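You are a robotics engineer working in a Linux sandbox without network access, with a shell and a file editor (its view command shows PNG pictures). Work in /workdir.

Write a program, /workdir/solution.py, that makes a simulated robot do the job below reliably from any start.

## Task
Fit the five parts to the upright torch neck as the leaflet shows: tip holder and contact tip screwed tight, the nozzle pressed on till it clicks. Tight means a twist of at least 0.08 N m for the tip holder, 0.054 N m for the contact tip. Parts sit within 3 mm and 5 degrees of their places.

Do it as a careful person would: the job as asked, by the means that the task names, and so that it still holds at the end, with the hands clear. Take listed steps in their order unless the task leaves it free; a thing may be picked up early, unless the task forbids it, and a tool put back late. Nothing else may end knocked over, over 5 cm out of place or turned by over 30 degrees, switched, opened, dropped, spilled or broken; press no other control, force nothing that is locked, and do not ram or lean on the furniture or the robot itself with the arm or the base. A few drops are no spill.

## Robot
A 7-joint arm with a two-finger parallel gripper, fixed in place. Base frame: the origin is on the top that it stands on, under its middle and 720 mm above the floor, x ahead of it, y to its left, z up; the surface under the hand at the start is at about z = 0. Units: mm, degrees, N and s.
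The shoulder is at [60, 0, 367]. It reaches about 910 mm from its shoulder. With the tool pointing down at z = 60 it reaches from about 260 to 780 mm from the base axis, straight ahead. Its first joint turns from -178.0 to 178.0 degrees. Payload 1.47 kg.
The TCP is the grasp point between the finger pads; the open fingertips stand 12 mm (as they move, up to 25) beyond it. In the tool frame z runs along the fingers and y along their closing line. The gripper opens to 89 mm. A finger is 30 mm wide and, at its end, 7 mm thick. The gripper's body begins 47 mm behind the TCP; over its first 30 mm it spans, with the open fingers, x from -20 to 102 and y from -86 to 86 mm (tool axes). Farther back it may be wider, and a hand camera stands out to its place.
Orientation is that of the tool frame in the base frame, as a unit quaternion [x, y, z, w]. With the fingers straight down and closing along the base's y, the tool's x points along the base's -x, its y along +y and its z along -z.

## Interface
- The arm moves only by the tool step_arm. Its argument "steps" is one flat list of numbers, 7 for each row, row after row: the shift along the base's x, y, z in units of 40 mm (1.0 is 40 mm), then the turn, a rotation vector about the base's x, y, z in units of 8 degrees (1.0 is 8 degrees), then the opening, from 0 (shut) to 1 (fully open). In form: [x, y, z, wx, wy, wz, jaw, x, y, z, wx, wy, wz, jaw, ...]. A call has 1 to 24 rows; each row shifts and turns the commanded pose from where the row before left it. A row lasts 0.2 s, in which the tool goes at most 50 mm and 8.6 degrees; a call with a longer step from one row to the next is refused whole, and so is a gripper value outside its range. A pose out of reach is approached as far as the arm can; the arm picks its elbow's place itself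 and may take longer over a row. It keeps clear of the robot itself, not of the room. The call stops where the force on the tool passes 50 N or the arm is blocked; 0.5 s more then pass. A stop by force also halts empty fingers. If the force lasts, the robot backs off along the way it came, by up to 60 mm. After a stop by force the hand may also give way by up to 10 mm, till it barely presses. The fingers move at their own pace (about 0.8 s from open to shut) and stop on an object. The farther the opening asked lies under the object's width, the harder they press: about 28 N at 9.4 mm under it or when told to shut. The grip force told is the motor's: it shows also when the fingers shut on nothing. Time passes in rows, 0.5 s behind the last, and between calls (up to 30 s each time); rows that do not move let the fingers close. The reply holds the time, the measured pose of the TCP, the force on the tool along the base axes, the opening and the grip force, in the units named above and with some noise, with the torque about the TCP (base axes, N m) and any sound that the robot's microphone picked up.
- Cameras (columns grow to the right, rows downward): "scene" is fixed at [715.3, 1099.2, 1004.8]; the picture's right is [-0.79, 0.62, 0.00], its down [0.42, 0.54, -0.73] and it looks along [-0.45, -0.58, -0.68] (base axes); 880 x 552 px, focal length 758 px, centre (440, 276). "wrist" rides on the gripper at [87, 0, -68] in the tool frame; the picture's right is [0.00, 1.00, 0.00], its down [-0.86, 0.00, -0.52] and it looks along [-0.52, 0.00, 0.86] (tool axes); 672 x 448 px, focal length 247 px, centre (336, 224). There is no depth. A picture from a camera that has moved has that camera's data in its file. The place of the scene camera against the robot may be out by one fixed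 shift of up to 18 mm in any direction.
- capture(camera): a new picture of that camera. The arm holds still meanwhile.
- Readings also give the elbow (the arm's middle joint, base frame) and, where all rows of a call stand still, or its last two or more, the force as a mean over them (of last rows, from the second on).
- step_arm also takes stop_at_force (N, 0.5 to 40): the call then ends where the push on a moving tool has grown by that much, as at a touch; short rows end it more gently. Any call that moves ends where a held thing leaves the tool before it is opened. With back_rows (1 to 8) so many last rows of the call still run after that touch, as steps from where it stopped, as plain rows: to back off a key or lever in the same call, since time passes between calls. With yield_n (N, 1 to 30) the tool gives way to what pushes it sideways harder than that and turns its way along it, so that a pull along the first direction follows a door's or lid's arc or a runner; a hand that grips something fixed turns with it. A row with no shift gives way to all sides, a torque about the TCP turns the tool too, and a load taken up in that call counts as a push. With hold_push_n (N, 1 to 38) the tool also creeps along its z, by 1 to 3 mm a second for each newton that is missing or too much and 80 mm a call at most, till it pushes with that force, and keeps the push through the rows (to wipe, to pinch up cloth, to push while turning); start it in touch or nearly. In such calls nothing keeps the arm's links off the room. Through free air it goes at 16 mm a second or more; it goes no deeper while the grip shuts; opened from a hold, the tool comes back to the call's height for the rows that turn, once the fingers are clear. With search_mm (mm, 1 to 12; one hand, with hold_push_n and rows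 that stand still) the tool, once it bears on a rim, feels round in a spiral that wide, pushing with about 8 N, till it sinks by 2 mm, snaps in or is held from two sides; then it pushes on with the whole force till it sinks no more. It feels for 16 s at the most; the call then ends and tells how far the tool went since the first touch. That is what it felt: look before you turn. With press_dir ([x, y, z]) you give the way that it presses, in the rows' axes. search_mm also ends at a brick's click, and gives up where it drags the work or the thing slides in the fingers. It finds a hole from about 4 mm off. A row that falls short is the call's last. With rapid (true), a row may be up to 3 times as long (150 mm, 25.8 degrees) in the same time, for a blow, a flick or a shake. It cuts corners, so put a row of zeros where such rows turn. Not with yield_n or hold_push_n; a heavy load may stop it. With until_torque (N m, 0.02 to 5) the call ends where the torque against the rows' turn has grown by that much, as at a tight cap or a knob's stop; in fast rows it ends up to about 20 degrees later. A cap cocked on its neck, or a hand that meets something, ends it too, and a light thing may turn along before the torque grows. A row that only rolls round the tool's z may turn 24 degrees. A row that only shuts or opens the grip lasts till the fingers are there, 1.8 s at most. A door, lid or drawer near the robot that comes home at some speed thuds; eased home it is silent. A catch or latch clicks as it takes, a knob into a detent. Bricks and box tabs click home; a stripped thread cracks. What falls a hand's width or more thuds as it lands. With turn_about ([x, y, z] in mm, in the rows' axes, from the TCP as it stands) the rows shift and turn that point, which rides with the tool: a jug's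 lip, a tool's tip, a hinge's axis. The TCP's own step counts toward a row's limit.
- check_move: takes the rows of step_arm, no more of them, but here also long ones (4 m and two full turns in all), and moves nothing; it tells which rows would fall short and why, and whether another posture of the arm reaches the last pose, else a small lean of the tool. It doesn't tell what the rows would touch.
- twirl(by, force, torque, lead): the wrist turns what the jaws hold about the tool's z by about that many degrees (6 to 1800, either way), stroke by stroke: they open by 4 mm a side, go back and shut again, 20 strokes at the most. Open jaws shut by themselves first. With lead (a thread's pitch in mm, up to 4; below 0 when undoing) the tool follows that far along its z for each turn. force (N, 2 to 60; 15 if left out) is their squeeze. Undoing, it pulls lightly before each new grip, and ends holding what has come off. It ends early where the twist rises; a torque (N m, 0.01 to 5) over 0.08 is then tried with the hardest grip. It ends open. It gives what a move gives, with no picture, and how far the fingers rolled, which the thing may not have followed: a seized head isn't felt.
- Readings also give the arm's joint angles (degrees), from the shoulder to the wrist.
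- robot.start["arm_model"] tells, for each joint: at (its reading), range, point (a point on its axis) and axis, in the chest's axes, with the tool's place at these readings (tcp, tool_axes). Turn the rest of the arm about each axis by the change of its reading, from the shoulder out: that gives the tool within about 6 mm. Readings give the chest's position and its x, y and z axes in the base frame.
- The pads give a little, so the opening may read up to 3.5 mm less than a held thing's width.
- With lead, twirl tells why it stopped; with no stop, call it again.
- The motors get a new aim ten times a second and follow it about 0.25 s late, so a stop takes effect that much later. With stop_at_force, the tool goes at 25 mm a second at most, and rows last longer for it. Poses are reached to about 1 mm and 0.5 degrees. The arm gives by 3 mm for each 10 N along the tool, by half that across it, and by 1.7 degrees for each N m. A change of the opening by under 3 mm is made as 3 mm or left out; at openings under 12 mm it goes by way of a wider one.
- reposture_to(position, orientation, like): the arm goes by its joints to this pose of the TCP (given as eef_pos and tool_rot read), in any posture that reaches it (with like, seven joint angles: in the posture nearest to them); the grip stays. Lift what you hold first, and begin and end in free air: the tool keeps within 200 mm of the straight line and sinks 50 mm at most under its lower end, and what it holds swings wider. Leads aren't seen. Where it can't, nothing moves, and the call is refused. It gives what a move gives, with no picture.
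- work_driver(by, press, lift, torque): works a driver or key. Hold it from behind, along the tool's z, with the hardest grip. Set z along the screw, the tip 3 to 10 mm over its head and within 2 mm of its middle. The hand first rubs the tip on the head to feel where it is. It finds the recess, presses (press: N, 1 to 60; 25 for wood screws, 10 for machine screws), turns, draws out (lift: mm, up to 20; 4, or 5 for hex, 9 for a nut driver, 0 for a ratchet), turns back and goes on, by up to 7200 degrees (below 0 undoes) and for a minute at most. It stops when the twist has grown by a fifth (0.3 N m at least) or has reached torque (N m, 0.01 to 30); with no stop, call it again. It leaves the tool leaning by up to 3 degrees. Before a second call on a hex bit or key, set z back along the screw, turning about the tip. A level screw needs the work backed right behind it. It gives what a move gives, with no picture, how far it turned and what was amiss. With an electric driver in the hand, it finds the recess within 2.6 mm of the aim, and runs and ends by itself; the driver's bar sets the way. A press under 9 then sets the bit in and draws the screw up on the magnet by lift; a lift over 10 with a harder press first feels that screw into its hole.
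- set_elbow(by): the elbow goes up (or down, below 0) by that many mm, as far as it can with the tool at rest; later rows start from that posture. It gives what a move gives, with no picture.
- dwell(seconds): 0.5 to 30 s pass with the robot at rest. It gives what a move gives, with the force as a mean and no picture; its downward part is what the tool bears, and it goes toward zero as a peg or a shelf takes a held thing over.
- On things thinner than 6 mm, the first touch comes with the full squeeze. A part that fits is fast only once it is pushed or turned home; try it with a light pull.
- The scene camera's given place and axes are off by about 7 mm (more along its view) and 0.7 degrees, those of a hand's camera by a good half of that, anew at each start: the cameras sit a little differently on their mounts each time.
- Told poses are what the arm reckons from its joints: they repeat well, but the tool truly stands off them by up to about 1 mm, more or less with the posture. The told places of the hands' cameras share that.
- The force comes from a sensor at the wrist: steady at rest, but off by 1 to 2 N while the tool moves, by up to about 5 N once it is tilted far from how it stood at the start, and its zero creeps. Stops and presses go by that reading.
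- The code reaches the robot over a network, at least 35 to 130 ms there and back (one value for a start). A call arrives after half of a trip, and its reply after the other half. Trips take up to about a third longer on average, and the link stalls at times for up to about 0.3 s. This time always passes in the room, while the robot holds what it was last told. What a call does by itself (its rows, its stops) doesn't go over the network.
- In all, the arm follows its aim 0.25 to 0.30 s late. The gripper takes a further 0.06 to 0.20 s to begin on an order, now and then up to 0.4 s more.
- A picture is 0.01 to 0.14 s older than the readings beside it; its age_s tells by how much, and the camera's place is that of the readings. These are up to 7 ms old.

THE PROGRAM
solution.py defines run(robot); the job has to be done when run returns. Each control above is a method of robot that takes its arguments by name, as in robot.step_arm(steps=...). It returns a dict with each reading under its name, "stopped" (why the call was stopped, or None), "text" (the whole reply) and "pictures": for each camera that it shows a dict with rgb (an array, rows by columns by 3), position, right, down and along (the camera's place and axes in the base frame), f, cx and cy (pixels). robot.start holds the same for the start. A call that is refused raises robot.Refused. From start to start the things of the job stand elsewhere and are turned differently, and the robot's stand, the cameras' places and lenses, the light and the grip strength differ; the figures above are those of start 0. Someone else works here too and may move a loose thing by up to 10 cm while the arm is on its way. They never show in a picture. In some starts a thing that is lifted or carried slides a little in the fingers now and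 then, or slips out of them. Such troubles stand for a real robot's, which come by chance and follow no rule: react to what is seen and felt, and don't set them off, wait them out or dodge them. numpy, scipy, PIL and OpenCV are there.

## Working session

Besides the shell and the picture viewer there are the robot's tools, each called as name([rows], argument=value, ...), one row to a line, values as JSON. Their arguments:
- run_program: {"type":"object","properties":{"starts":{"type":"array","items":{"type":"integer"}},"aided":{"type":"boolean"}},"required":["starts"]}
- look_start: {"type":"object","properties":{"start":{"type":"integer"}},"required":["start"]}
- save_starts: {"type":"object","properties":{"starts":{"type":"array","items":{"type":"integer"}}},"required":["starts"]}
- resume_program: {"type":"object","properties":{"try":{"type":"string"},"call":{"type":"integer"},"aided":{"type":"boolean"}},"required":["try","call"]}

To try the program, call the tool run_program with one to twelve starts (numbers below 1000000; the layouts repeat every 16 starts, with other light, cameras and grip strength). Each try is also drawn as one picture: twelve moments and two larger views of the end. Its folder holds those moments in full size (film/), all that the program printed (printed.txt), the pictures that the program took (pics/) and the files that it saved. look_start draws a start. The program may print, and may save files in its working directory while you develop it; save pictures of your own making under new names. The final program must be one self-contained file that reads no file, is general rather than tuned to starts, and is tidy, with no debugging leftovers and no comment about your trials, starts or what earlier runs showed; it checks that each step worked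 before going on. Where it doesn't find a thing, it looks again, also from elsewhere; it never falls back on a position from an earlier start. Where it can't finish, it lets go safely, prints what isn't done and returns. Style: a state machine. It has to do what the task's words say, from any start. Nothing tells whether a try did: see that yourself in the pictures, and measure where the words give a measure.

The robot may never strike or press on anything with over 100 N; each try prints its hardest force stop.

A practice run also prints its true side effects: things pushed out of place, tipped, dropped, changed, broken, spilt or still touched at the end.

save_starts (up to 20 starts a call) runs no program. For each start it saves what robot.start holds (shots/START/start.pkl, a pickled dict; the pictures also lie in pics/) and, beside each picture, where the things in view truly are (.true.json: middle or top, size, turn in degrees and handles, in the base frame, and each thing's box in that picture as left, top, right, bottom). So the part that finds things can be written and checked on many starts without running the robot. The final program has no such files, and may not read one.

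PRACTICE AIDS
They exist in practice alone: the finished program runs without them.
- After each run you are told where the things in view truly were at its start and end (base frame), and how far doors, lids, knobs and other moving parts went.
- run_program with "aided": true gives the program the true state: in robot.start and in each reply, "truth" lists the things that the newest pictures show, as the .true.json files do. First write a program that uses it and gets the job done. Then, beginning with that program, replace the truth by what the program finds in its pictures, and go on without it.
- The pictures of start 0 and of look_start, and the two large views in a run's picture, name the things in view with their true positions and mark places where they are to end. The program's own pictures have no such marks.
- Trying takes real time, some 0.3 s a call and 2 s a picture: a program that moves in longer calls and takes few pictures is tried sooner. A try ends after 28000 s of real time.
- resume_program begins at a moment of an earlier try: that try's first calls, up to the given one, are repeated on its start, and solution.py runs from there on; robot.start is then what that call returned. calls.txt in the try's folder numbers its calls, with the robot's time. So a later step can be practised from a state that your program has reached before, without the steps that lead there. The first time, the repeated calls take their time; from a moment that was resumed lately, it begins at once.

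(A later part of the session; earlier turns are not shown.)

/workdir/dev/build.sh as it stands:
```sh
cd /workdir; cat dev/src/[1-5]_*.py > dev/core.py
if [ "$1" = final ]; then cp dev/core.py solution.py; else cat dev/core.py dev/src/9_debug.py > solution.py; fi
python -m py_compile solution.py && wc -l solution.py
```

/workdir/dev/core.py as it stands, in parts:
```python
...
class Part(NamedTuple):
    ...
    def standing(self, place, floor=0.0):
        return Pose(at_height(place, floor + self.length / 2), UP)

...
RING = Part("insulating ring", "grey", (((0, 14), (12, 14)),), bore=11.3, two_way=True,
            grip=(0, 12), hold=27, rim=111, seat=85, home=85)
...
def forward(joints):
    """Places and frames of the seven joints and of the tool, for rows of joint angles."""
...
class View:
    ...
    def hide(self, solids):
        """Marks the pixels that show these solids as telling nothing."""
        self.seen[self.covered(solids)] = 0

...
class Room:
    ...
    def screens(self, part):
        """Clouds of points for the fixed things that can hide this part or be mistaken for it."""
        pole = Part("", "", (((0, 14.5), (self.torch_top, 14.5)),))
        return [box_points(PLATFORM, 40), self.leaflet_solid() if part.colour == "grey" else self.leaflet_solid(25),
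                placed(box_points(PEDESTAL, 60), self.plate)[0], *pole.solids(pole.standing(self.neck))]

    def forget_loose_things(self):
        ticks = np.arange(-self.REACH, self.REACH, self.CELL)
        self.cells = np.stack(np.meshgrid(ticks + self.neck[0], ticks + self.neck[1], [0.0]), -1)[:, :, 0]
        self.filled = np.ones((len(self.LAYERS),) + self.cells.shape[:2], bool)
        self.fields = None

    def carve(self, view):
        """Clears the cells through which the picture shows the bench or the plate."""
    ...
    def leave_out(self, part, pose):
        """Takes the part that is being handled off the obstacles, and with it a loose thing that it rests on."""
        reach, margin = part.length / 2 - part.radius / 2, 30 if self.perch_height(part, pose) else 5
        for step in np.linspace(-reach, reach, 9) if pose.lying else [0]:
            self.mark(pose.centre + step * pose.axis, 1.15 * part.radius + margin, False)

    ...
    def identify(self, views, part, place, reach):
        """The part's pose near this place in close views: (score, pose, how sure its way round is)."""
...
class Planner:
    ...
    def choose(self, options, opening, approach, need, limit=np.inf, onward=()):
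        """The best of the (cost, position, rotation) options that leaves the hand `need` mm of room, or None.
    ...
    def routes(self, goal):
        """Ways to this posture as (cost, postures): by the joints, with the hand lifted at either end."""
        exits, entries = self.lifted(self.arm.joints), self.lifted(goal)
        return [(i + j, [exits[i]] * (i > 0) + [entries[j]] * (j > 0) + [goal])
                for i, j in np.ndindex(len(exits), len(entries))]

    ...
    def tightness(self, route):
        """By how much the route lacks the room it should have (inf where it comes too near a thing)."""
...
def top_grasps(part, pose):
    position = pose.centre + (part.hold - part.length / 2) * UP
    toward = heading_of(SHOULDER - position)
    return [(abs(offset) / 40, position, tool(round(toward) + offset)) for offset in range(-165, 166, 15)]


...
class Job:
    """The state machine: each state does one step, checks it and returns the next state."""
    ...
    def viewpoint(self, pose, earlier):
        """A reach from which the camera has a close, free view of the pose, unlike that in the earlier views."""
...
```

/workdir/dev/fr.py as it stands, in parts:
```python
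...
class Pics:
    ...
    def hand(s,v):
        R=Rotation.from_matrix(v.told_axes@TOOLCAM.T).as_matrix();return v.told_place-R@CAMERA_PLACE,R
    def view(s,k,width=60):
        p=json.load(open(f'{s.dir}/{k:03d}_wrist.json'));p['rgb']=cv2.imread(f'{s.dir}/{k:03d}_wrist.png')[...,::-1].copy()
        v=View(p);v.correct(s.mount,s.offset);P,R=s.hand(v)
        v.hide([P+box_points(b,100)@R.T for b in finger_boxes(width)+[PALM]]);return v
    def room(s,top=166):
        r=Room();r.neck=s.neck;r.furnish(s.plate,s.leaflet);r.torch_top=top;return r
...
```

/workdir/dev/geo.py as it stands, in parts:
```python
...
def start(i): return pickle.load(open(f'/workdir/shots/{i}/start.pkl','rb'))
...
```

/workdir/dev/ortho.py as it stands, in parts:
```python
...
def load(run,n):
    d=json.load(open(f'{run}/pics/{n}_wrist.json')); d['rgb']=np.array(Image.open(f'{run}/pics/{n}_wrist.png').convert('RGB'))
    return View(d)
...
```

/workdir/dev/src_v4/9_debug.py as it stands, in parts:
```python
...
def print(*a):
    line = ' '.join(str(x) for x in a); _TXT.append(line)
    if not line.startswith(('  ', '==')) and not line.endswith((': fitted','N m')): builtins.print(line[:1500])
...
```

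View /workdir/runs/061_start41072/film.png

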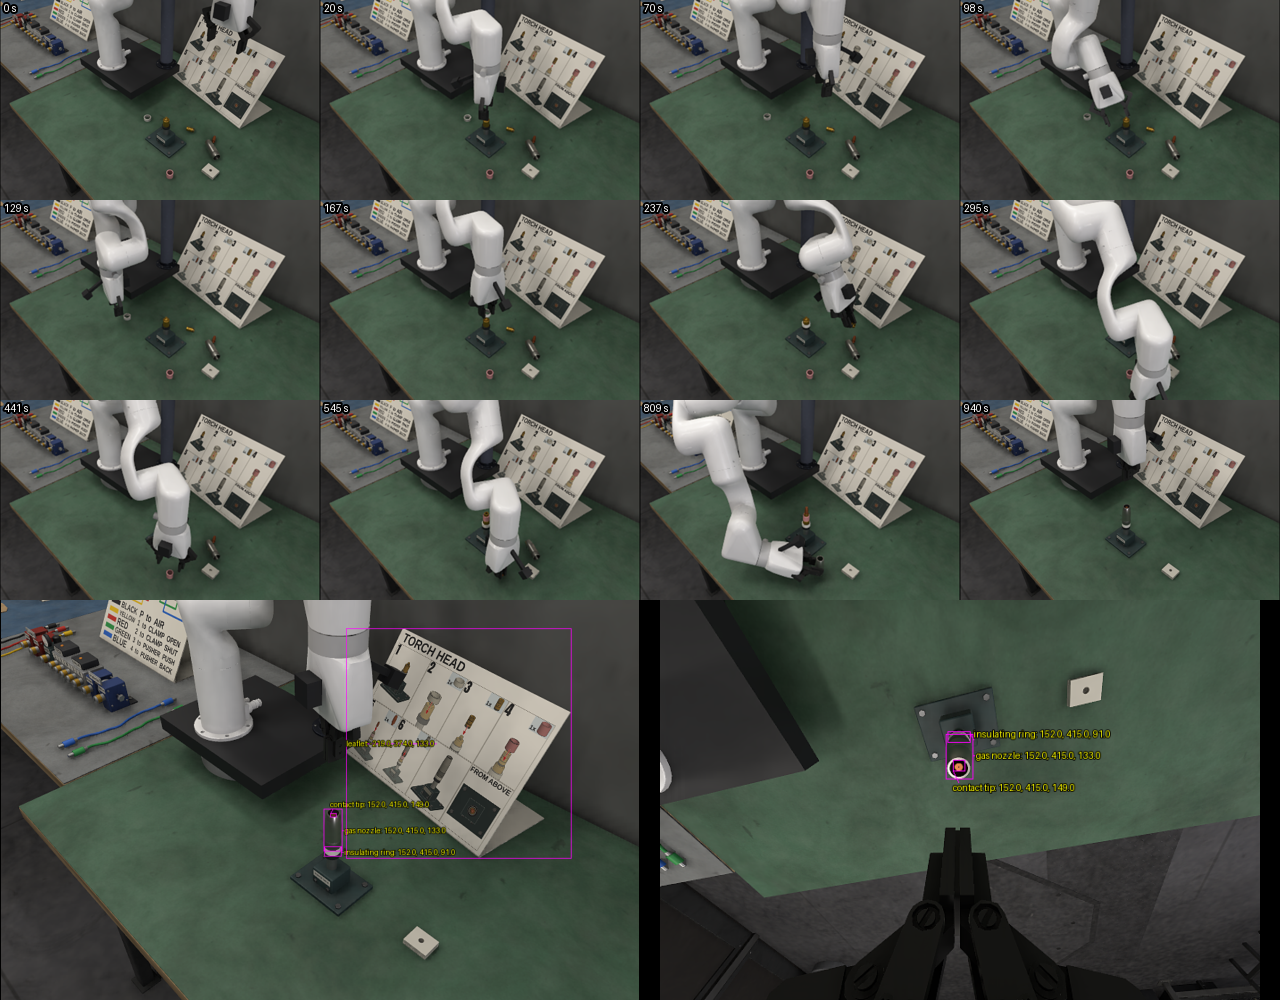

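```bash
cd /workdir; ls runs/061_start41072/film; cat dev/mkresume.py; cat dev/lg.py | head -60; sh dev/build.sh
```

```text
00_0s.png
01_20s.png
02_70s.png
03_98s.png
04_129s.png
05_167s.png
06_237s.png
07_295s.png
08_441s.png
09_545s.png
10_809s.png
11_940s.png
"""Appends a development-only preamble so that a resumed try goes on with part K."""
import sys
from lg import *
r=Run(sys.argv[1]);k=int(sys.argv[2]);extra=sys.argv[3] if len(sys.argv)>3 else ''
open('/workdir/solution.py','a').write(f'''
def _resumed(self):
    self.room.neck=np.array({r.neck.tolist()});self.mount=np.array({r.mount.tolist()});self.offset=np.array({r.offset.tolist()})
    self.room.furnish(np.array({r.plate.tolist()}),np.array({r.leaflet.tolist()}));self.calibrated=True
    self.to_fit=list(PARTS[{k}:]);self.room.torch_top=max([120]+[p.home+p.length for p in PARTS[:{k}]])
    print('   fit_plate',self.room.plate);print('   fit_leaflet',self.room.leaflet)
    {extra}
    return self.search
Job.find_torch=_resumed
''')
import sys,pickle,glob,os;sys.path.insert(0,'/workdir/dev')
from core import *
np.set_printoptions(precision=1,suppress=True,linewidth=200)
class Run:
    def __init__(s,name):
        s.dir=glob.glob(f'/workdir/runs/{name}')[0];s.log=pickle.load(open(s.dir+'/log.pkl','rb'))
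        files=[f for f in sorted(glob.glob(s.dir+'/pics/*.png'),key=lambda f:int(os.path.basename(f).split('_')[0])) if not os.path.basename(f).startswith('000')]
        caps=[k for k,e in enumerate(s.log) if e[0]=='capture'];s.files=dict(zip(caps,files));s.caps=caps
        import re
        t=open(s.dir+'/debug.txt').read();m=re.search(r'END \[(.*?)\] \[(.*?)\] \[(.*?)\]',t)
        s.neck,s.mount,s.offset=(np.array(x.split(),float) for x in m.groups())
        g=lambda n:(lambda m:np.array(m[-1].split(),float) if m else None)(re.findall(n+r' \[(.*?)\]',t))
        s.plate,s.leaflet=g('fit_plate'),g('fit_leaflet')
    def state(s,k):
        while not isinstance(s.log[k][2],dict) or 'eef_pos' not in s.log[k][2]:k-=1
        r=s.log[k][2];return np.array(r['eef_pos']),Rotation.from_quat(r['tool_rot']).as_matrix(),r
    def truth(s,k,name):
        while k>=0:
            r=s.log[k][2]
            if isinstance(r,dict):
                t=r.get('truth') or [];t=t.get('things',[]) if isinstance(t,dict) else t
                for x in t:
                    if name in x['name']:return x
            k-=1
    def picture(s,k):
        (c,p),=s.log[k][2]['pictures'].items();return dict(p,rgb=cv2.imread(s.files[k])[...,::-1].copy())
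    def view(s,k,hide=True):
        v=View(s.picture(k));v.correct(s.mount,s.offset);p,R,r=s.state(k)
        if hide:v.hide([p+box_points(b,100)@R.T for b in finger_boxes(r['grip_width'])+[PALM]])
        return v
    def states(s):
        import re
        out=[]
        for line in open(s.dir+'/debug.txt'):
            m=re.match(r'== (\w+) (.*?) held',line)
            if m: out.append([m.group(1),m.group(2),[]])
            m=re.match(r'   \[(\d+)\] picture',line)
            if m: out[-1][2].append(int(m.group(1)))
        return out
    def room(s):
        r=Room();r.neck=s.neck;r.furnish(s.plate,s.leaflet);return r
    def show(s,name,a,b):
        for k in range(a,b+1):
            n,args,r=s.log[k]
            if n=='capture':print(k,'pic');continue
            if not isinstance(r,dict):continue
            p,R,_=s.state(k);t=s.truth(k,name)
            print(k,n[:4],p,'z',R[:,2].round(2).tolist(),'w',r['grip_width'],r['grip_force'],'| T',t['centre'],t['yaw'],t['tilt'],'inhand',(np.array(t['centre'])-p)@R,(r['stopped'] or '')[:40])
if __name__=='__main__': Run(sys.argv[1]).show(sys.argv[2],int(sys.argv[3]),int(sys.argv[4]))
1984 solution.py
```

run_program(starts=[41072])

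```text
start 41072: the program ran to its end; ended at 889 s after 446 calls; force stops 1, the hardest at 50 N; side effects: none; picture: runs/062_start41072/film.png
truly, at the start (base frame, mm): insulating ring middle [119.0, 285.0, 6.0], turned 78.0 degrees; gas diffuser middle [245.0, 523.0, 10.0], turned -129.0 degrees; tip holder middle [49.0, 442.0, 8.0], turned 113.0 degrees; contact tip middle [25.0, 532.0, 6.0], turned 116.0 degrees; gas nozzle middle [72.0, 557.0, 14.0], turned -28.0 degrees; leaflet middle [-219.0, 374.0, 133.0], turned 80.0 degrees
truly, at the end (base frame, mm): insulating ring middle [153.0, 415.0, 91.0], turned 107.0 degrees; contact tip middle [152.0, 415.0, 149.0], turned -35.0 degrees; gas nozzle middle [152.0, 415.0, 133.0], turned -62.0 degrees; leaflet middle [-219.0, 374.0, 133.0], turned 80.0 degrees
gas nozzle: pressed on, and it has clicked
All five parts are fitted.
```

View /workdir/runs/061_start41072/film/03_98s.png

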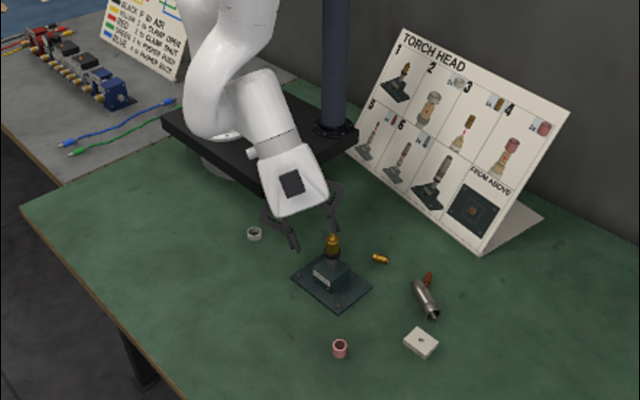

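```bash
cd /workdir; grep -n "passed its limit" runs/062_start41072/debug.txt | cut -c1-300; cat dev/fr.py; cat > solution.py <<'E'
def run(robot):
    print(robot.start["text"])
E
```

```text
677:   [428] step t857.1 [152.3,415.0,122.5] F[-0.9,0.3,0.5] M0.05 w27.2 q[73,14,5,139,-2,27,2]    ['heard: snap', 'stops so far: 1, the hardest at 50 N', 'stopped in row 3: the force on the tool passed its limit at 50 N (the ']
"""Replay of a clean-build try from its pictures alone."""
import sys,glob,os,json,pickle
from core import *
np.set_printoptions(precision=1,suppress=True,linewidth=200)
TOOLCAM=np.array([[0,1,0],[-0.856,0,-0.517],[-0.517,0,0.856]]).T
class Pics:
    def __init__(s,name):
        s.dir=f'/workdir/runs/{name}/pics';s.ids=sorted(int(os.path.basename(f).split('_')[0]) for f in glob.glob(s.dir+'/*wrist.png'))[1:]
        f=f'/tmp/{name}.cal'
        if os.path.exists(f): s.mount,s.offset,s.neck,s.plate,s.leaflet=pickle.load(open(f,'rb'));return
        s.mount,s.offset=np.zeros(6),np.zeros(3);V=[s.view(k) for k in s.ids[:8]]
        neck=np.median([p for sc,p in map(spot_neck,V[:4]) if sc>.4],0)
        low=np.array([v.told_place for v in V[4:]]);s.offset=(low.mean(0)-neck)*[1,1,0]*0
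        s.mount=calibrate(V,neck,s.offset)
        _,n=match(V[4:],NECK,[NECK.standing(neck,NECK.home)],10);n,_=refine(V[4:],NECK,n,[[3,0,0,0,0,0],[0,3,0,0,0,0],[0,0,1,0,0,0]])
        s.neck=at_height(n.centre,0);s.plate=fit_plate(V,s.neck);s.leaflet=fit_leaflet(V[:4],s.neck)
        pickle.dump((s.mount,s.offset,s.neck,s.plate,s.leaflet),open(f,'wb'))
    def hand(s,v):
        R=Rotation.from_matrix(v.told_axes@TOOLCAM.T).as_matrix();return v.told_place-R@CAMERA_PLACE,R
    def view(s,k,width=60):
        p=json.load(open(f'{s.dir}/{k:03d}_wrist.json'));p['rgb']=cv2.imread(f'{s.dir}/{k:03d}_wrist.png')[...,::-1].copy()
        v=View(p);v.correct(s.mount,s.offset);P,R=s.hand(v)
        v.hide([P+box_points(b,100)@R.T for b in finger_boxes(width)+[PALM]]);return v
    def room(s,top=166):
        r=Room();r.neck=s.neck;r.furnish(s.plate,s.leaflet);r.torch_top=top;return r
def mont(vs,out='v.png',cols=2,crop=None,marks=()):
    ims=[]
    for v in vs:
        im=v.rgb[...,::-1].copy();im[v.seen<.5]=im[v.seen<.5]*[1,1,1]*.6+[0,0,60];im=np.clip(im*1.3,0,255).astype(np.uint8)
        for m in marks:
            for q in v.project(m): cv2.circle(im,tuple(np.round(q).astype(int).tolist()),0,(0,255,255))
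        if crop is not None:
            c=v.project(crop);im=cv2.resize(cv2.getRectSubPix(im,(200,150),tuple(c.tolist())),None,fx=2.2,fy=2.2,interpolation=cv2.INTER_CUBIC)
        ims.append(im)
    while len(ims)%cols: ims.append(ims[0]*0)
    cv2.imwrite(out,np.vstack([np.hstack(ims[i:i+cols]) for i in range(0,len(ims),cols)]))
```

resume_program(try="061_start41072", call=63)

```text
start 41072: the program ran to its end; ended at 90 s after 0 calls; force stops 0; side effects: none; picture: runs/063_start41072/film.png
truly, at the start (base frame, mm): insulating ring middle [119.0, 285.0, 6.0], turned 78.0 degrees; gas diffuser middle [245.0, 523.0, 10.0], turned -129.0 degrees; tip holder middle [49.0, 442.0, 8.0], turned 113.0 degrees; contact tip middle [25.0, 532.0, 6.0], turned 116.0 degrees; gas nozzle middle [72.0, 557.0, 14.0], turned -28.0 degrees; leaflet middle [-219.0, 374.0, 133.0], turned 80.0 degrees
truly, at the end (base frame, mm): insulating ring middle [171.0, 225.0, 6.0], turned 77.0 degrees; gas diffuser middle [245.0, 523.0, 10.0], turned -129.0 degrees; tip holder middle [49.0, 442.0, 8.0], turned 113.0 degrees; contact tip middle [25.0, 532.0, 6.0], turned 116.0 degrees; gas nozzle middle [72.0, 557.0, 14.0], turned -28.0 degrees; leaflet middle [-219.0, 374.0, 133.0], turned 80.0 degrees
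taken
```

resume_program(try="061_start41072", call=64)

```text
start 41072: the program ran to its end; ended at 93 s after 0 calls; force stops 0; side effects: none; picture: runs/064_start41072/film.png
truly, at the start (base frame, mm): insulating ring middle [119.0, 285.0, 6.0], turned 78.0 degrees; gas diffuser middle [245.0, 523.0, 10.0], turned -129.0 degrees; tip holder middle [49.0, 442.0, 8.0], turned 113.0 degrees; contact tip middle [25.0, 532.0, 6.0], turned 116.0 degrees; gas nozzle middle [72.0, 557.0, 14.0], turned -28.0 degrees; leaflet middle [-219.0, 374.0, 133.0], turned 80.0 degrees
truly, at the end (base frame, mm): insulating ring middle [171.0, 225.0, 6.0], turned 77.0 degrees; gas diffuser middle [245.0, 523.0, 10.0], turned -129.0 degrees; tip holder middle [49.0, 442.0, 8.0], turned 113.0 degrees; contact tip middle [25.0, 532.0, 6.0], turned 116.0 degrees; gas nozzle middle [72.0, 557.0, 14.0], turned -28.0 degrees
t: 92.9
eef_pos: [209.3, 212.9, 171.4]
tool_rot: [0.985, -0.175, 0.0, 0.0]
ft_force: [-0.5, 0.6, -0.1]
moment: [-0.08, -0.04, -0.01]
grip_width: 60.0
grip_force: 0.1
joint angles: [113.3, 9.6, -63.9, 140.9, -165.3, -35.9, -122.1]
elbow: [75.2, 83.8, 652.0]
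chest position: [-0.2, -0.1, 367.1]
chest axes: [[1.0, 0.0, 0.0], [0.0, 1.0, 0.0], [0.0, 0.0, 1.0]]
```

resume_program(try="061_start41072", call=65)

```text
start 41072: the program ran to its end; ended at 97 s after 0 calls; force stops 1, the hardest at 62 N; side effects: none; picture: runs/065_start41072/film.png
truly, at the start (base frame, mm): insulating ring middle [119.0, 285.0, 6.0], turned 78.0 degrees; gas diffuser middle [245.0, 523.0, 10.0], turned -129.0 degrees; tip holder middle [49.0, 442.0, 8.0], turned 113.0 degrees; contact tip middle [25.0, 532.0, 6.0], turned 116.0 degrees; gas nozzle middle [72.0, 557.0, 14.0], turned -28.0 degrees; leaflet middle [-219.0, 374.0, 133.0], turned 80.0 degrees
truly, at the end (base frame, mm): insulating ring middle [171.0, 225.0, 6.0], turned 77.0 degrees; gas diffuser middle [245.0, 523.0, 10.0], turned -129.0 degrees; tip holder middle [49.0, 442.0, 8.0], turned 113.0 degrees; contact tip middle [25.0, 532.0, 6.0], turned 116.0 degrees; gas nozzle middle [72.0, 557.0, 14.0], turned -28.0 degrees; leaflet middle [-219.0, 374.0, 133.0], turned 80.0 degrees
t: 96.9
eef_pos: [162.1, 374.0, 99.4]
tool_rot: [-0.435, 0.851, 0.249, 0.158]
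ft_force: [-2.5, -0.6, 1.8]
moment: [-0.05, -0.24, -0.16]
grip_width: 72.3
grip_force: 0.1
joint angles: [91.5, 28.2, -27.5, 163.2, -28.5, -47.2, -136.9]
elbow: [80.2, 179.8, 603.0]
chest position: [-0.1, -0.2, 367.1]
chest axes: [[1.0, -0.0004, 0.0], [0.0004, 1.0, 0.0001], [0.0, -0.0001, 1.0]]
stops so far: 1, the hardest at 62 N
stopped: the force on the tool passed its limit at 62 N (the readings are from after the stop); the commanded pose is now the measured one
```

resume_program(try="061_start41072", call=62)

```text
start 41072: the program ran to its end; ended at 90 s after 0 calls; force stops 0; side effects: none; picture: runs/066_start41072/film.png
truly, at the start (base frame, mm): insulating ring middle [119.0, 285.0, 6.0], turned 78.0 degrees; gas diffuser middle [245.0, 523.0, 10.0], turned -129.0 degrees; tip holder middle [49.0, 442.0, 8.0], turned 113.0 degrees; contact tip middle [25.0, 532.0, 6.0], turned 116.0 degrees; gas nozzle middle [72.0, 557.0, 14.0], turned -28.0 degrees; leaflet middle [-219.0, 374.0, 133.0], turned 80.0 degrees
truly, at the end (base frame, mm): insulating ring middle [171.0, 225.0, 6.0], turned 77.0 degrees; gas diffuser middle [245.0, 523.0, 10.0], turned -129.0 degrees; tip holder middle [49.0, 442.0, 8.0], turned 113.0 degrees; contact tip middle [25.0, 532.0, 6.0], turned 116.0 degrees; gas nozzle middle [72.0, 557.0, 14.0], turned -28.0 degrees; leaflet middle [-219.0, 374.0, 133.0], turned 80.0 degrees
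t: 90.2
eef_pos: [208.4, 212.2, 80.4]
tool_rot: [0.985, -0.175, 0.0, 0.0]
ft_force: [-0.1, 0.2, -0.1]
mean force: [-0.05, 0.22, -0.14]
moment: [-0.03, -0.01, 0.01]
grip_width: 60.0
grip_force: 0.0
joint angles: [68.1, 20.3, -18.3, 141.7, -161.5, -19.9, -126.4]
elbow: [131.2, 132.2, 624.0]
joints allow a turn about the tool's z of: [310.0, -60.0]
chest position: [-0.2, -0.1, 367.1]
chest axes: [[1.0, 0.0, 0.0], [0.0, 1.0, 0.0], [0.0, 0.0, 1.0]]
```

```bash
cd /workdir; cp dev/final_v3.py solution.py; ls runs/061_start41072/pics/*wrist.png | head -24 | xargs -n1 basename | tr '\n' ' '; cat runs/061_start41072/pics/068_wrist.json; echo; cd dev; python - <<'E'
# how the robot's repostures compared with what was asked, in all logged tries
import glob,pickle,numpy as np
from core import *
np.set_printoptions(precision=0,suppress=True,linewidth=220)
rows=[]
for f in sorted(glob.glob('/workdir/runs/*/log.pkl')):
    n=f.split('/')[-2]
    if int(n[:3])<30: continue
    try: L=pickle.load(open(f,'rb'))
    except Exception: continue
    last=None
    for k,(name,a,r) in enumerate(L):
        if name=='reposture_to' and isinstance(r,dict) and last is not None and 'like' in a:
            q0=np.array(last['joint angles']);q1=np.array(r['joint angles']);like=np.array(a['like'])
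            rows.append((n,k,q0,q1,like,r['t']-last['t'],r['stopped'],np.array(last['eef_pos']),np.array(a['position']),r['text']))
        if isinstance(r,dict) and 'joint angles' in r: last=r
        if name=='capture' : pass
pickle.dump(rows,open('/tmp/repos.pkl','wb'))
print(len(rows))
for r in rows:
    if r[6]: print(r[0],r[1],r[2],r[3],r[4],round(r[5],1),r[6][:60],r[7],r[8])
d=np.array([abs(r[3]-r[4]).max() for r in rows]);print(np.percentile(d,[50,90,99,99.9,100]))
E
```

```text
000_wrist.png 005_wrist.png 009_wrist.png 012_wrist.png 016_wrist.png 020_wrist.png 023_wrist.png 027_wrist.png 030_wrist.png 034_wrist.png 037_wrist.png 041_wrist.png 044_wrist.png 049_wrist.png 054_wrist.png 057_wrist.png 061_wrist.png 064_wrist.png 068_wrist.png 074_wrist.png 085_wrist.png 088_wrist.png 092_wrist.png 095_wrist.png {"position": [175.5, 226.0, 148.0], "right": [-0.3461, 0.9382, -0.0015], "down": [0.8034, 0.2972, 0.516], "along": [0.4846, 0.1774, -0.8565], "f": 247.1, "cx": 336.0, "cy": 224.0, "age_s": 0.045}
8139
040_start25 491 [ 20.  52.  32. 102.  32.  39. -23.] [ 45.  47.   2.  99.  59.  53. -38.] [ 47.  47.   0.  99.  61.  54. -38.] 1.6 the held thing left the tool; the commanded pose is now the  [343. 503.  76.] [343. 503.  76.]
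040_start28 199 [-63.  58.  26.  87.  26.  44.   3.] [-42.  54.  -2.  84.  53.  55.  -9.] [-42.  54.  -2.  85.  53.  55. -10.] 1.6 the held thing left the tool; the commanded pose is now the  [ 592. -332.   68.] [ 592. -333.   70.]
044_start35 539 [ 53.  52. -30.  97. -21.  35. -22.] [ 53.  52. -30.  98. -21.  35. -22.] [ 28.  48.   0.  95. -52.  46.  -5.] 1.0 the held thing left the tool; the commanded pose is now the  [634. 199.  76.] [633. 200.  76.]
[ 1.  6. 10. 20. 43.]
```

```bash
cd /workdir/dev; cat > k2.py <<'E'
from fr import *
P=Pics('061_start41072');print(P.neck,P.plate,P.leaflet,P.ids[:22])
class R:
    Refused=Exception
    start={'eef_pos':[208.4,212.2,80.4],'tool_rot':[0.985,-0.175,0,0],'joint angles':[68.1,20.3,-18.3,141.7,-161.5,-19.9,-126.4],'ft_force':[0,0,0],'grip_width':60,'stopped':None}
j=Job(R());j.room=room=P.room(120);j.planner.room=room
room.forget_loose_things()
for k in P.ids[13:18]:
    v=P.view(k);v.hide(room.screens(RING));room.carve(v)
v=P.view(P.ids[17]);print(P.ids[17],P.hand(v)[0])
pose=RING.standing([171,225,0])
reach=j.viewpoint(pose,[v]);print(reach.position,reach.rotation[:,2],reach.joints)
for cost,route in sorted(j.planner.routes(reach.joints),key=lambda w:w[0]):
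    print(cost,round(j.planner.tightness(route),1),[ (q.round().astype(int).tolist(),forward(q[None])[0][0,7].round().tolist()) for q in route])
E
python k2.py
```

```text
[153.8 414.5   0. ] [153.8 414.5  89.8] [-218.8  376.2  350. ] [5, 9, 12, 16, 20, 23, 27, 30, 34, 37, 41, 44, 49, 54, 57, 61, 64, 68, 74, 85, 88, 92]
68 [257.1 256.   79.9]
[208.6 211.3  80. ] [-0.  0. -1.] [  66.6   20.2  -16.5  141.8 -163.   -19.6 -125. ]
0 0.0 [([67, 20, -17, 142, -163, -20, -125], [209.0, 211.0, 80.0])]
1 0.0 [([82, 14, -32, 142, -163, -27, -125], [209.0, 211.0, 120.0]), ([67, 20, -17, 142, -163, -20, -125], [209.0, 211.0, 80.0])]
1 0.0 [([82, 14, -32, 142, -163, -27, -125], [209.0, 212.0, 121.0]), ([67, 20, -17, 142, -163, -20, -125], [209.0, 211.0, 80.0])]
2 0.0 [([117, 11, -68, 141, -163, -36, -125], [209.0, 211.0, 170.0]), ([67, 20, -17, 142, -163, -20, -125], [209.0, 211.0, 80.0])]
2 0.0 [([82, 14, -32, 142, -163, -27, -125], [209.0, 212.0, 121.0]), ([82, 14, -32, 142, -163, -27, -125], [209.0, 211.0, 120.0]), ([67, 20, -17, 142, -163, -20, -125], [209.0, 211.0, 80.0])]
2 0.0 [([117, 11, -68, 141, -163, -36, -125], [209.0, 212.0, 171.0]), ([67, 20, -17, 142, -163, -20, -125], [209.0, 211.0, 80.0])]
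3 inf [([159, 14, -113, 138, -163, -49, -126], [209.0, 211.0, 240.0]), ([67, 20, -17, 142, -163, -20, -125], [209.0, 211.0, 80.0])]
3 0.0 [([82, 14, -32, 142, -163, -27, -125], [209.0, 212.0, 121.0]), ([117, 11, -68, 141, -163, -36, -125], [209.0, 211.0, 170.0]), ([67, 20, -17, 142, -163, -20, -125], [209.0, 211.0, 80.0])]
3 0.0 [([117, 11, -68, 141, -163, -36, -125], [209.0, 212.0, 171.0]), ([82, 14, -32, 142, -163, -27, -125], [209.0, 211.0, 120.0]), ([67, 20, -17, 142, -163, -20, -125], [209.0, 211.0, 80.0])]
3 inf [([159, 14, -112, 138, -163, -49, -126], [209.0, 212.0, 241.0]), ([67, 20, -17, 142, -163, -20, -125], [209.0, 211.0, 80.0])]
4 inf [([-8, -20, 50, 129, -163, -65, -128], [209.0, 211.0, 330.0]), ([67, 20, -17, 142, -163, -20, -125], [209.0, 211.0, 80.0])]
4 inf [([82, 14, -32, 142, -163, -27, -125], [209.0, 212.0, 121.0]), ([159, 14, -113, 138, -163, -49, -126], [209.0, 211.0, 240.0]), ([67, 20, -17, 142, -163, -20, -125], [209.0, 211.0, 80.0])]
4 0.0 [([117, 11, -68, 141, -163, -36, -125], [209.0, 212.0, 171.0]), ([117, 11, -68, 141, -163, -36, -125], [209.0, 211.0, 170.0]), ([67, 20, -17, 142, -163, -20, -125], [209.0, 211.0, 80.0])]
4 inf [([159, 14, -112, 138, -163, -49, -126], [209.0, 212.0, 241.0]), ([82, 14, -32, 142, -163, -27, -125], [209.0, 211.0, 120.0]), ([67, 20, -17, 142, -163, -20, -125], [209.0, 211.0, 80.0])]
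4 inf [([-9, -20, 50, 129, -163, -65, -127], [209.0, 212.0, 331.0]), ([67, 20, -17, 142, -163, -20, -125], [209.0, 211.0, 80.0])]
5 inf [([82, 14, -32, 142, -163, -27, -125], [209.0, 212.0, 121.0]), ([-8, -20, 50, 129, -163, -65, -128], [209.0, 211.0, 330.0]), ([67, 20, -17, 142, -163, -20, -125], [209.0, 211.0, 80.0])]
5 inf [([117, 11, -68, 141, -163, -36, -125], [209.0, 212.0, 171.0]), ([159, 14, -113, 138, -163, -49, -126], [209.0, 211.0, 240.0]), ([67, 20, -17, 142, -163, -20, -125], [209.0, 211.0, 80.0])]
5 inf [([159, 14, -112, 138, -163, -49, -126], [209.0, 212.0, 241.0]), ([117, 11, -68, 141, -163, -36, -125], [209.0, 211.0, 170.0]), ([67, 20, -17, 142, -163, -20, -125], [209.0, 211.0, 80.0])]
5 inf [([-9, -20, 50, 129, -163, -65, -127], [209.0, 212.0, 331.0]), ([82, 14, -32, 142, -163, -27, -125], [209.0, 211.0, 120.0]), ([67, 20, -17, 142, -163, -20, -125], [209.0, 211.0, 80.0])]
6 inf [([117, 11, -68, 141, -163, -36, -125], [209.0, 212.0, 171.0]), ([-8, -20, 50, 129, -163, -65, -128], [209.0, 211.0, 330.0]), ([67, 20, -17, 142, -163, -20, -125], [209.0, 211.0, 80.0])]
6 inf [([159, 14, -112, 138, -163, -49, -126], [209.0, 212.0, 241.0]), ([159, 14, -113, 138, -163, -49, -126], [209.0, 211.0, 240.0]), ([67, 20, -17, 142, -163, -20, -125], [209.0, 211.0, 80.0])]
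6 inf [([-9, -20, 50, 129, -163, -65, -127], [209.0, 212.0, 331.0]), ([117, 11, -68, 141, -163, -36, -125], [209.0, 211.0, 170.0]), ([67, 20, -17, 142, -163, -20, -125], [209.0, 211.0, 80.0])]
7 inf [([159, 14, -112, 138, -163, -49, -126], [209.0, 212.0, 241.0]), ([-8, -20, 50, 129, -163, -65, -128], [209.0, 211.0, 330.0]), ([67, 20, -17, 142, -163, -20, -125], [209.0, 211.0, 80.0])]
7 inf [([-9, -20, 50, 129, -163, -65, -127], [209.0, 212.0, 331.0]), ([159, 14, -113, 138, -163, -49, -126], [209.0, 211.0, 240.0]), ([67, 20, -17, 142, -163, -20, -125], [209.0, 211.0, 80.0])]
8 inf [([-9, -20, 50, 129, -163, -65, -127], [209.0, 212.0, 331.0]), ([-8, -20, 50, 129, -163, -65, -128], [209.0, 211.0, 330.0]), ([67, 20, -17, 142, -163, -20, -125], [209.0, 211.0, 80.0])]
```

```bash
cd /workdir/dev; cat > k2.py <<'E'
from fr import *
P=Pics('061_start41072')
class R:
    Refused=Exception
    start={'eef_pos':[208.4,212.2,80.4],'tool_rot':[0.985,-0.175,0,0],'joint angles':[68.1,20.3,-18.3,141.7,-161.5,-19.9,-126.4],'ft_force':[0,0,0],'grip_width':60,'stopped':None}
j=Job(R());j.room=room=P.room(120);j.planner.room=room
room.forget_loose_things()
for k in P.ids[13:19]:
    v=P.view(k);v.hide(room.screens(RING));room.carve(v)
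vs=[P.view(k) for k in P.ids[17:19]]
for v in vs: v.hide(room.screens(RING))
print(room.identify(vs,RING,np.array([171,225,6.]),25))
pose=RING.standing([171,225,0])
def show(reach):
    print('REACH',reach.position,reach.rotation[:,2],reach.joints)
    rs=[(cost+j.planner.tightness(route),cost,route) for cost,route in j.planner.routes(reach.joints)]
    for tot,cost,route in sorted(rs,key=lambda w:w[0])[:3]:
        print(cost,round(tot,1),[ (q.round().astype(int).tolist(),forward(q[None])[0][0,7].round().tolist()) for q in route])
    return sorted(rs,key=lambda w:w[0])[0][2]
show(j.viewpoint(pose,vs))
room.leave_out(RING,pose)
reach=j.planner.choose(top_grasps(RING,pose),46,45,need=3,limit=25)
route=show(reach)
a=np.array([113.3,9.6,-63.9,140.9,-165.3,-35.9,-122.1])
path=np.linspace(a,route[1],15);pl,fr=forward(path)
for q,p,f in zip(path,pl[:,7],fr[:,7]): print(q.round(),p.round(),f[:,2].round(2))
E
python k2.py
```

```text
(0.9866594672203064, Pose(centre=array([172.6, 224.7,   6. ]), axis=array([0., 0., 1.])), 1.0)
REACH [201.6 250.7  80. ] [-0. -0. -1.] [  48.9   23.8   16.1  135.5  163.   -22.5 -140.5]
2 2.0 [([117, 11, -68, 141, -163, -36, -125], [209.0, 212.0, 171.0]), ([49, 24, 16, 135, 163, -23, -140], [202.0, 251.0, 80.0])]
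3 3.0 [([117, 11, -68, 141, -163, -36, -125], [209.0, 212.0, 171.0]), ([39, 18, 27, 136, 163, -29, -141], [202.0, 251.0, 120.0]), ([49, 24, 16, 135, 163, -23, -140], [202.0, 251.0, 80.0])]
4 4.0 [([117, 11, -68, 141, -163, -36, -125], [209.0, 212.0, 171.0]), ([17, 13, 50, 135, 163, -37, -140], [202.0, 251.0, 170.0]), ([49, 24, 16, 135, 163, -23, -140], [202.0, 251.0, 80.0])]
REACH [171. 225.  27.] [-0. -0. -1.] [  54.1   20.7   14.4  143.1  163.   -17.5 -115.1]
2 2.0 [([117, 11, -68, 141, -163, -36, -125], [209.0, 212.0, 171.0]), ([54, 21, 14, 143, 163, -18, -115], [171.0, 225.0, 72.0])]
3 3.0 [([117, 11, -68, 141, -163, -36, -125], [209.0, 212.0, 171.0]), ([40, 14, 29, 144, 163, -25, -115], [171.0, 225.0, 112.0]), ([54, 21, 14, 143, 163, -18, -115], [171.0, 225.0, 72.0])]
6 6.0 [([117, 11, -68, 141, -163, -36, -125], [209.0, 212.0, 171.0]), ([124, -21, -47, 132, 163, -64, -113], [171.0, 225.0, 322.0]), ([54, 21, 14, 143, 163, -18, -115], [171.0, 225.0, 72.0])]
[ 113.   10.  -64.  141. -165.  -36. -122.] [209. 212. 171.] [-0. -0. -1.]
[ 109.   10.  -58.  141. -142.  -35. -122.] [166. 286. 172.] [-0.1  0.2 -1. ]
[ 105.   11.  -53.  141. -118.  -33. -121.] [148. 361. 187.] [-0.1  0.4 -0.9]
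[ 101.   12.  -47.  141.  -95.  -32. -121.] [158. 430. 211.] [-0.1  0.6 -0.8]
[  96.   13.  -42.  142.  -72.  -31. -120.] [191. 481. 236.] [ 0.   0.7 -0.7]
[  92.   14.  -36.  142.  -48.  -29. -120.] [242. 510. 256.] [ 0.1  0.7 -0.7]
[  88.   14.  -30.  142.  -25.  -28. -119.] [300. 512. 266.] [ 0.3  0.7 -0.6]
[  84.   15.  -25.  142.   -1.  -27. -119.] [355. 489. 262.] [ 0.4  0.6 -0.6]
[  79.   16.  -19.  142.   22.  -25. -118.] [396. 447. 244.] [ 0.5  0.5 -0.7]
[  75.   17.  -14.  142.   46.  -24. -118.] [415. 391. 214.] [ 0.6  0.4 -0.7]
[  71.   18.   -8.  142.   69.  -23. -117.] [408. 331. 177.] [ 0.6  0.2 -0.8]
[  67.   18.   -2.  143.   93.  -21. -117.] [374. 278. 139.] [ 0.5  0.1 -0.9]
[  63.   19.    3.  143.  116.  -20. -116.] [317. 239. 106.] [ 0.3  0.  -0.9]
[  58.   20.    9.  143.  140.  -19. -116.] [247. 221.  83.] [ 0.2 -0.  -1. ]
[  54.   21.   14.  143.  163.  -18. -115.] [171. 225.  72.] [ 0. -0. -1.]
```

```bash
cd /workdir/dev; cat > k3.py <<'E'
import glob,pickle,numpy as np
from core import *
np.set_printoptions(precision=0,suppress=True,linewidth=220)
def bulge(q0,q1):
    p=forward(np.linspace(q0,q1,25))[0][:,7];d=p[-1]-p[0]
    s=np.clip((p-p[0])@d/(d@d+1e-9),0,1)
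    return np.linalg.norm(p-p[0]-s[:,None]*d,axis=1).max(),min(p[0,2],p[-1,2])-p[:,2].min(),np.linalg.norm(np.diff(p,axis=0),axis=1).sum()
rows=[];ref=[]
for f in sorted(glob.glob('/workdir/runs/*/log.pkl')):
    n=f.split('/')[-2]
    if int(n[:3])<36: continue
    try: L=pickle.load(open(f,'rb'))
    except Exception: continue
    last=None;prev=None
    for k,(name,a,r) in enumerate(L):
        if name=='reposture_to' and last is not None and 'like' in a:
            q0=np.array(last['joint angles']);like=np.array(a['like'])
            if isinstance(r,dict):
                q1=np.array(r['joint angles']);rows.append((n,k,q0,q1,like,r['t']-last['t'],*bulge(q0,q1),prev))
            else: ref.append((n,k,q0,like,*bulge(q0,like),r[1]))
        if isinstance(r,dict) and 'joint angles' in r: last=r
        prev=name
print(len(rows),len(ref))
D=np.array([r[6] for r in rows]);S=np.array([r[7] for r in rows])
for t in (30,50,75,100,150,200): print('dev>',t,(D>t).sum())
for t in (10,20,30,40,50): print('sink>',t,(S>t).sum())
print('accepted, beyond limits')
for r in rows:
    if r[6]>170 or r[7]>45: print(r[0],r[1],r[2],r[3],round(r[5],1),round(r[6]),round(r[7]),round(r[8]))
print('refused')
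for r in ref: print(r[0],r[1],r[2],r[3],round(r[4]),round(r[5]),r[7][:90])
# duration model on chained repostures
C=[r for r in rows if r[9]=='reposture_to']
M=np.array([abs(r[3]-r[2]).max() for r in C]);T=np.array([r[5] for r in C]);Ln=np.array([r[8] for r in C])
pickle.dump(rows,open('/tmp/repos.pkl','wb'))
A=np.c_[np.ones(len(M)),M];co=np.linalg.lstsq(A,T,rcond=None)[0];print(co.tolist(),len(C));res=T-A@co
print(np.percentile(res,[1,50,90,99,100]).tolist())
for i in np.argsort(-res)[:25]: r=C[i];print(r[0],r[1],r[2],r[3],round(r[5],1),round(res[i],1),round(r[6]),round(r[7]),round(r[8]))
E
python k3.py
```

```text
7142 0
dev> 30 601
dev> 50 277
dev> 75 123
dev> 100 104
dev> 150 74
dev> 200 33
sink> 10 203
sink> 20 39
sink> 30 19
sink> 40 3
sink> 50 0
accepted, beyond limits
037_start17 92 [ 114.   12. -102.  150. -159.  -35.   -6.] [ 24. -29.   1. 143.   1.  96.   0.] 3.9 246 12 648
037_start17 248 [ 32.   1.   3. 158.  -0.  21. 135.] [ 93. -17. -52. 127. 165. -64. 109.] 4.1 231 0 622
037_start17 253 [ 93. -18. -52. 127. 165. -64. 110.] [ 31.  -7.  -3. 153. -12.  50. -19.] 4.5 255 0 700
038_start23 674 [  46.    2.    4.  120.   -0.   58. -135.] [  -5.   10.  -43.  150. -162.  -24.  -24.] 6.5 308 0 885
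038_start23 686 [   8.   14.  -35.  144. -161.  -26.  136.] [ 51.  -3.  14. 134.   1.  49. 103.] 4.9 259 0 757
038_start23 710 [ 71.  28.  -0.  83.   0.  68. 135.] [  19.   10.  -43.  150. -162.  -24.  -19.] 7.6 378 0 1082
038_start23 716 [ -10.    2.   -6.  158.    1.   20. -157.] [  76.   49.    2.   87.   -3.   44. -121.] 2.9 196 0 863
040_start31 573 [ 52.  30.  -0. 123.   0.  28. 111.] [ 46.  40.   4.  78. 163. -70. 125.] 5.5 222 0 637
040_start31 586 [ 41.  40.  12.  77. 158. -73. 128.] [ 32.  -4.  -3. 135.  -0.  49. 131.] 4.3 274 0 656
040_start31 682 [ 52.  30.  -1. 123.   1.  28. 110.] [ 45.  40.   7.  78. 161. -70. 126.] 4.9 221 0 630
040_start31 695 [ 41.  40.  12.  77. 158. -73. 128.] [ 34.  -4.  -5. 135.  -1.  49. 130.] 3.9 273 0 655
040_start31 751 [ 52.  30.  -1. 123.   1.  28. 110.] [ 44.  40.   7.  78. 161. -70. 126.] 5.0 221 0 630
040_start31 764 [ 42.  40.  11.  77. 158. -72. 128.] [ 30.  -4.  -0. 135.  -0.  49. 130.] 4.2 273 0 656
040_start31 820 [ 52.  30.  -1. 123.   1.  28. 110.] [ 45.  40.   6.  78. 162. -70. 125.] 5.1 221 0 630
040_start31 833 [ 41.  40.  12.  77. 158. -73. 128.] [ 32.  -4.  -3. 135.  -0.  49. 130.] 3.9 274 0 657
040_start31 889 [ 52.  30.  -1. 123.   1.  28. 111.] [ 44.  40.   7.  78. 161. -70. 126.] 5.0 222 0 632
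040_start31 902 [ 41.  40.  12.  77. 158. -73. 128.] [ 24.  -4.   5. 135.   0.  49. 130.] 3.9 273 0 656
040_start31 958 [ 52.  30.  -1. 123.   1.  28. 110.] [ 44.  40.   7.  78. 162. -71. 126.] 5.0 221 0 632
040_start31 971 [ 41.  40.  12.  77. 158. -73. 128.] [ 37.  -4.  -8. 135.  -1.  49. 131.] 4.1 274 0 654
044_start33 123 [ 113.   12. -101.  149. -159.  -35.   -6.] [ 24. -28.   1. 142.   1.  96.   1.] 4.2 247 11 651
044_start33 281 [ 32.   1.   3. 158.  -0.  21. 136.] [ 93. -17. -51. 127. 165. -64. 110.] 4.0 232 0 621
044_start33 286 [-66.  15. 106. 136. 161. -49. 113.] [ 26.  -7.   2. 153. -11.  50. -20.] 4.2 198 2 508
046_start49 404 [  73.  -27.  -37.  137.  163.  -66. -134.] [ 27. -11.  -2. 157.   0.  64.   0.] 4.1 263 0 739
046_start49 591 [ 33.   0.   2. 159.  -1.  21. 136.] [104. -23. -57. 128. 159. -66. 118.] 3.9 235 0 629
046_start49 596 [ 97. -20. -53. 128. 163. -65. 113.] [ 32.  -7.  -4. 154. -12.  50. -20.] 4.8 257 0 700
049_start9137 92 [ 113.   12. -100.  149. -159.  -35.   -5.] [ 24. -28.   1. 142.   1.  96.   0.] 4.4 248 11 655
049_start9137 119 [ 24.  19.  18. 144. 161. -18. -41.] [ 40. -24.  -1. 153.  -3.  65.  -8.] 4.8 184 0 506
049_start9137 278 [ 36.   1.  -1. 158.  -0.  21. 136.] [ 93. -18. -52. 127. 165. -64. 109.] 4.8 230 0 620
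049_start9137 283 [ 94. -17. -52. 127. 165. -65. 109.] [ 32.  -7.  -4. 154. -12.  50. -20.] 4.8 255 0 701
055_start9137 39 [ 14. -13.   3. 144.   1.  49. 129.] [  86.  -32.  -27.  158.  162.  -52. -146.] 7.1 170 1 549
055_start9137 64 [ 12. -13.   5. 144.   1.  49. 129.] [  87.  -31.  -27.  158.  162.  -52. -145.] 6.9 171 1 548
055_start9137 89 [ 12. -13.   4. 144.   1.  48. 128.] [  87.  -32.  -28.  158.  162.  -52. -145.] 6.9 170 1 548
055_start9137 101 [ 90. -20. -37. 148. 164. -49.  25.] [ 17. -13.  -0. 144.   0.  49. 129.] 4.2 172 2 529
055_start9137 138 [ 12. -13.   5. 144.   1.  49. 128.] [  88.  -32.  -28.  158.  162.  -52. -146.] 6.9 171 1 549
055_start9137 150 [ 90. -20. -37. 149. 164. -49.  26.] [ 15. -13.   1. 144.   0.  49. 130.] 4.1 172 2 529
055_start9137 264 [ 12. -13.   5. 144.   1.  49. 128.] [  87.  -32.  -28.  158.  162.  -52. -146.] 8.1 171 1 549
055_start9137 284 [ 15. -13.   2. 144.   1.  49. 129.] [  87.  -31.  -27.  158.  162.  -52. -146.] 7.1 171 1 548
055_start9137 304 [ 12. -13.   4. 144.   1.  48. 128.] [  88.  -31.  -28.  158.  162.  -52. -145.] 7.0 171 1 548
055_start9137 316 [ 90. -20. -36. 149. 164. -49.  26.] [ 12. -13.   4. 144.   1.  49. 128.] 4.9 173 2 528
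055_start9137 353 [ 13. -13.   3. 144.   1.  49. 129.] [  86.  -32.  -27.  158.  162.  -52. -146.] 6.9 170 1 548
055_start9137 373 [ 15. -12.   2. 144.   1.  49. 129.] [  87.  -31.  -28.  158.  162.  -52. -146.] 7.1 171 1 550
055_start9137 393 [ 14. -13.   2. 144.   1.  49. 129.] [  87.  -32.  -28.  158.  162.  -52. -146.] 6.8 171 1 548
056_start9137 21 [  86.  -31.  -28.  158.  162.  -51. -147.] [   6.   51.   -7.  117. -162.  -67.   -2.] 7.4 514 0 1366
056_start9137 39 [  44.   14.  -24.  154. -157.  -15.  119.] [ 34.  11.   8. 153. 160. -30. -15.] 9.4 297 0 845
058_start8 845 [  66.   46.    3.   55.   -2.   79. -134.] [  40.   10.  -41.  150. -163.  -24.  -16.] 11.6 355 0 1018
058_start8 882 [ 74.  58.  -0.  64.   0.  59. 134.] [  12.   12.  -36.  146. -162.  -25.  -19.] 4.3 397 3 1166
060_start30000 80 [  82.   -7.    2.  154.    1.   32. -137.] [  26.   15.   72.  127.  162.  -49. -129.] 4.0 171 0 441
060_start30017 92 [ 114.   12. -103.  150. -159.  -35.   -6.] [ 24. -28.   1. 142.   1.  96.   1.] 4.4 245 11 646
060_start30017 250 [ 32.   1.   3. 158.   0.  21. 135.] [ 93. -17. -52. 127. 166. -65. 108.] 4.0 232 0 624
060_start30017 255 [ 93. -18. -51. 127. 165. -64. 110.] [ 32.  -7.  -4. 153. -12.  50. -20.] 4.6 256 0 699
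refused
[0.8745915439844006, 0.019276937886785698] 1104
[-0.16181791849750748, -0.03843843832373095, 0.08689840549868774, 0.7610990397789335, 1.0001083597514926]
039_start21 4 [-43.  -9.   1. 119.   0.  70. 129.] [-43.  -7.   1. 124.   0.  64. 129.] 2.0 1.0 1 0 39
040_start29 4 [-85. -23.   4. 105.   2.  98.  98.] [-31.  -6.   1. 122.   0.  64. 129.] 2.8 0.9 56 0 416
060_start30187 129 [ 50.  30.   2.  91.  -1.  59. 132.] [ 52.  45.  -1.  95.   1.  40. 131.] 2.1 0.9 6 0 161
060_start30153 84 [  52.    6.    0.  139.   -0.   35. -127.] [  51.   21.    1.  139.   -1.   20. -127.] 2.0 0.8 3 0 91
047_start56 321 [  78.   64.    1.   58.  -16.   45. -133.] [  78.   69.    1.   56.  -17.   42. -132.] 1.8 0.8 0 0 39
044_start37 176 [ -48.    1.   -5.  145.    0.   34. -132.] [ -53.   17.    0.  145.   -1.   17. -132.] 2.0 0.8 4 0 90
046_start47 375 [ 23.  16.   2. 112.  -0.  52. -95.] [ 24.  34.   1. 116.  -0.  30. -95.] 2.1 0.8 7 0 161
059_start8 104 [ 80.  24.   1. 114.  -0.  43. 141.] [ 80.  35.   1. 114.  -1.  31. 142.] 1.9 0.8 2 0 90
044_start36 116 [ 38.  37.  -1. 100.   1.  42. 137.] [ 22.  -1.  -1. 132.  -0.  49. 130.] 2.4 0.8 21 0 249
046_start44 517 [ -31.   -4.   -7.  137.   -1.   47. -138.] [ -38.   20.   -0.  141.    1.   19. -139.] 2.2 0.8 10 0 161
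060_start30187 235 [ 37.  -6.  -5. 139.  -1.  47. -47.] [ 32.  18.   1. 144.  -1.  18. -47.] 2.2 0.8 10 0 162
060_start30051 329 [16. 55.  2. 60. -2. 65. 18.] [16. 63.  2. 60. -2. 56. 18.] 1.8 0.8 2 0 89
037_start16 124 [  72.   56.    2.   67.   -2.   57. -125.] [  72.   60.    2.   66.   -3.   54. -125.] 1.7 0.7 0 0 40
040_start25 509 [ 67.  24.   3. 100.  -1.  56. 130.] [ 69.  40.   0. 103.  -0.  36. 130.] 2.0 0.7 7 0 161
049_start9137 278 [ 36.   1.  -1. 158.  -0.  21. 136.] [ 93. -18. -52. 127. 165. -64. 109.] 4.8 0.7 230 0 620
044_start37 84 [-21.   7.   1. 138.  -0.  35. 140.] [-20.  21.   0. 138.  -0.  21. 140.] 1.9 0.7 3 0 90
038_start21 115 [-25.   7.   5. 138.  -1.  35. 141.] [-19.  21.  -1. 138.   1.  20. 140.] 1.9 0.7 3 0 90
042_start24 172 [ 73.  66.   1.  50. -19.  73. -60.] [ 73.  70.   1.  48. -19.  70. -59.] 1.7 0.7 0 0 39
060_start30187 40 [ 65.   7.   2. 138.  -0.  35. 128.] [ 68.  22.  -0. 138.   0.  20. 128.] 1.9 0.7 3 0 91
060_start30051 307 [  15.   35.    1.   94.   -1.   50. -124.] [  16.   45.   -1.   95.    1.   40. -125.] 1.8 0.7 2 0 89
046_start40 198 [  60.    6.   -1.  139.    0.   35. -102.] [  58.   20.    0.  140.    0.   20. -102.] 1.9 0.7 3 0 89
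046_start41 84 [  52.    6.    1.  139.   -0.   35. -127.] [  51.   21.    2.  140.   -1.   20. -126.] 1.9 0.7 3 0 91
042_start24 135 [  78.   64.    1.   58.  -16.   45. -134.] [  78.   69.    0.   56.  -16.   42. -133.] 1.7 0.7 0 0 38
046_start47 199 [  24.   36.   -1.  104.    1.   41. -138.] [  23.   40.   -1.  103.    1.   36. -138.] 1.7 0.7 0 0 40
046_start40 347 [  78.   64.    0.   58.  -16.   45. -133.] [  78.   69.    0.   56.  -16.   42. -132.] 1.7 0.7 0 0 40
```

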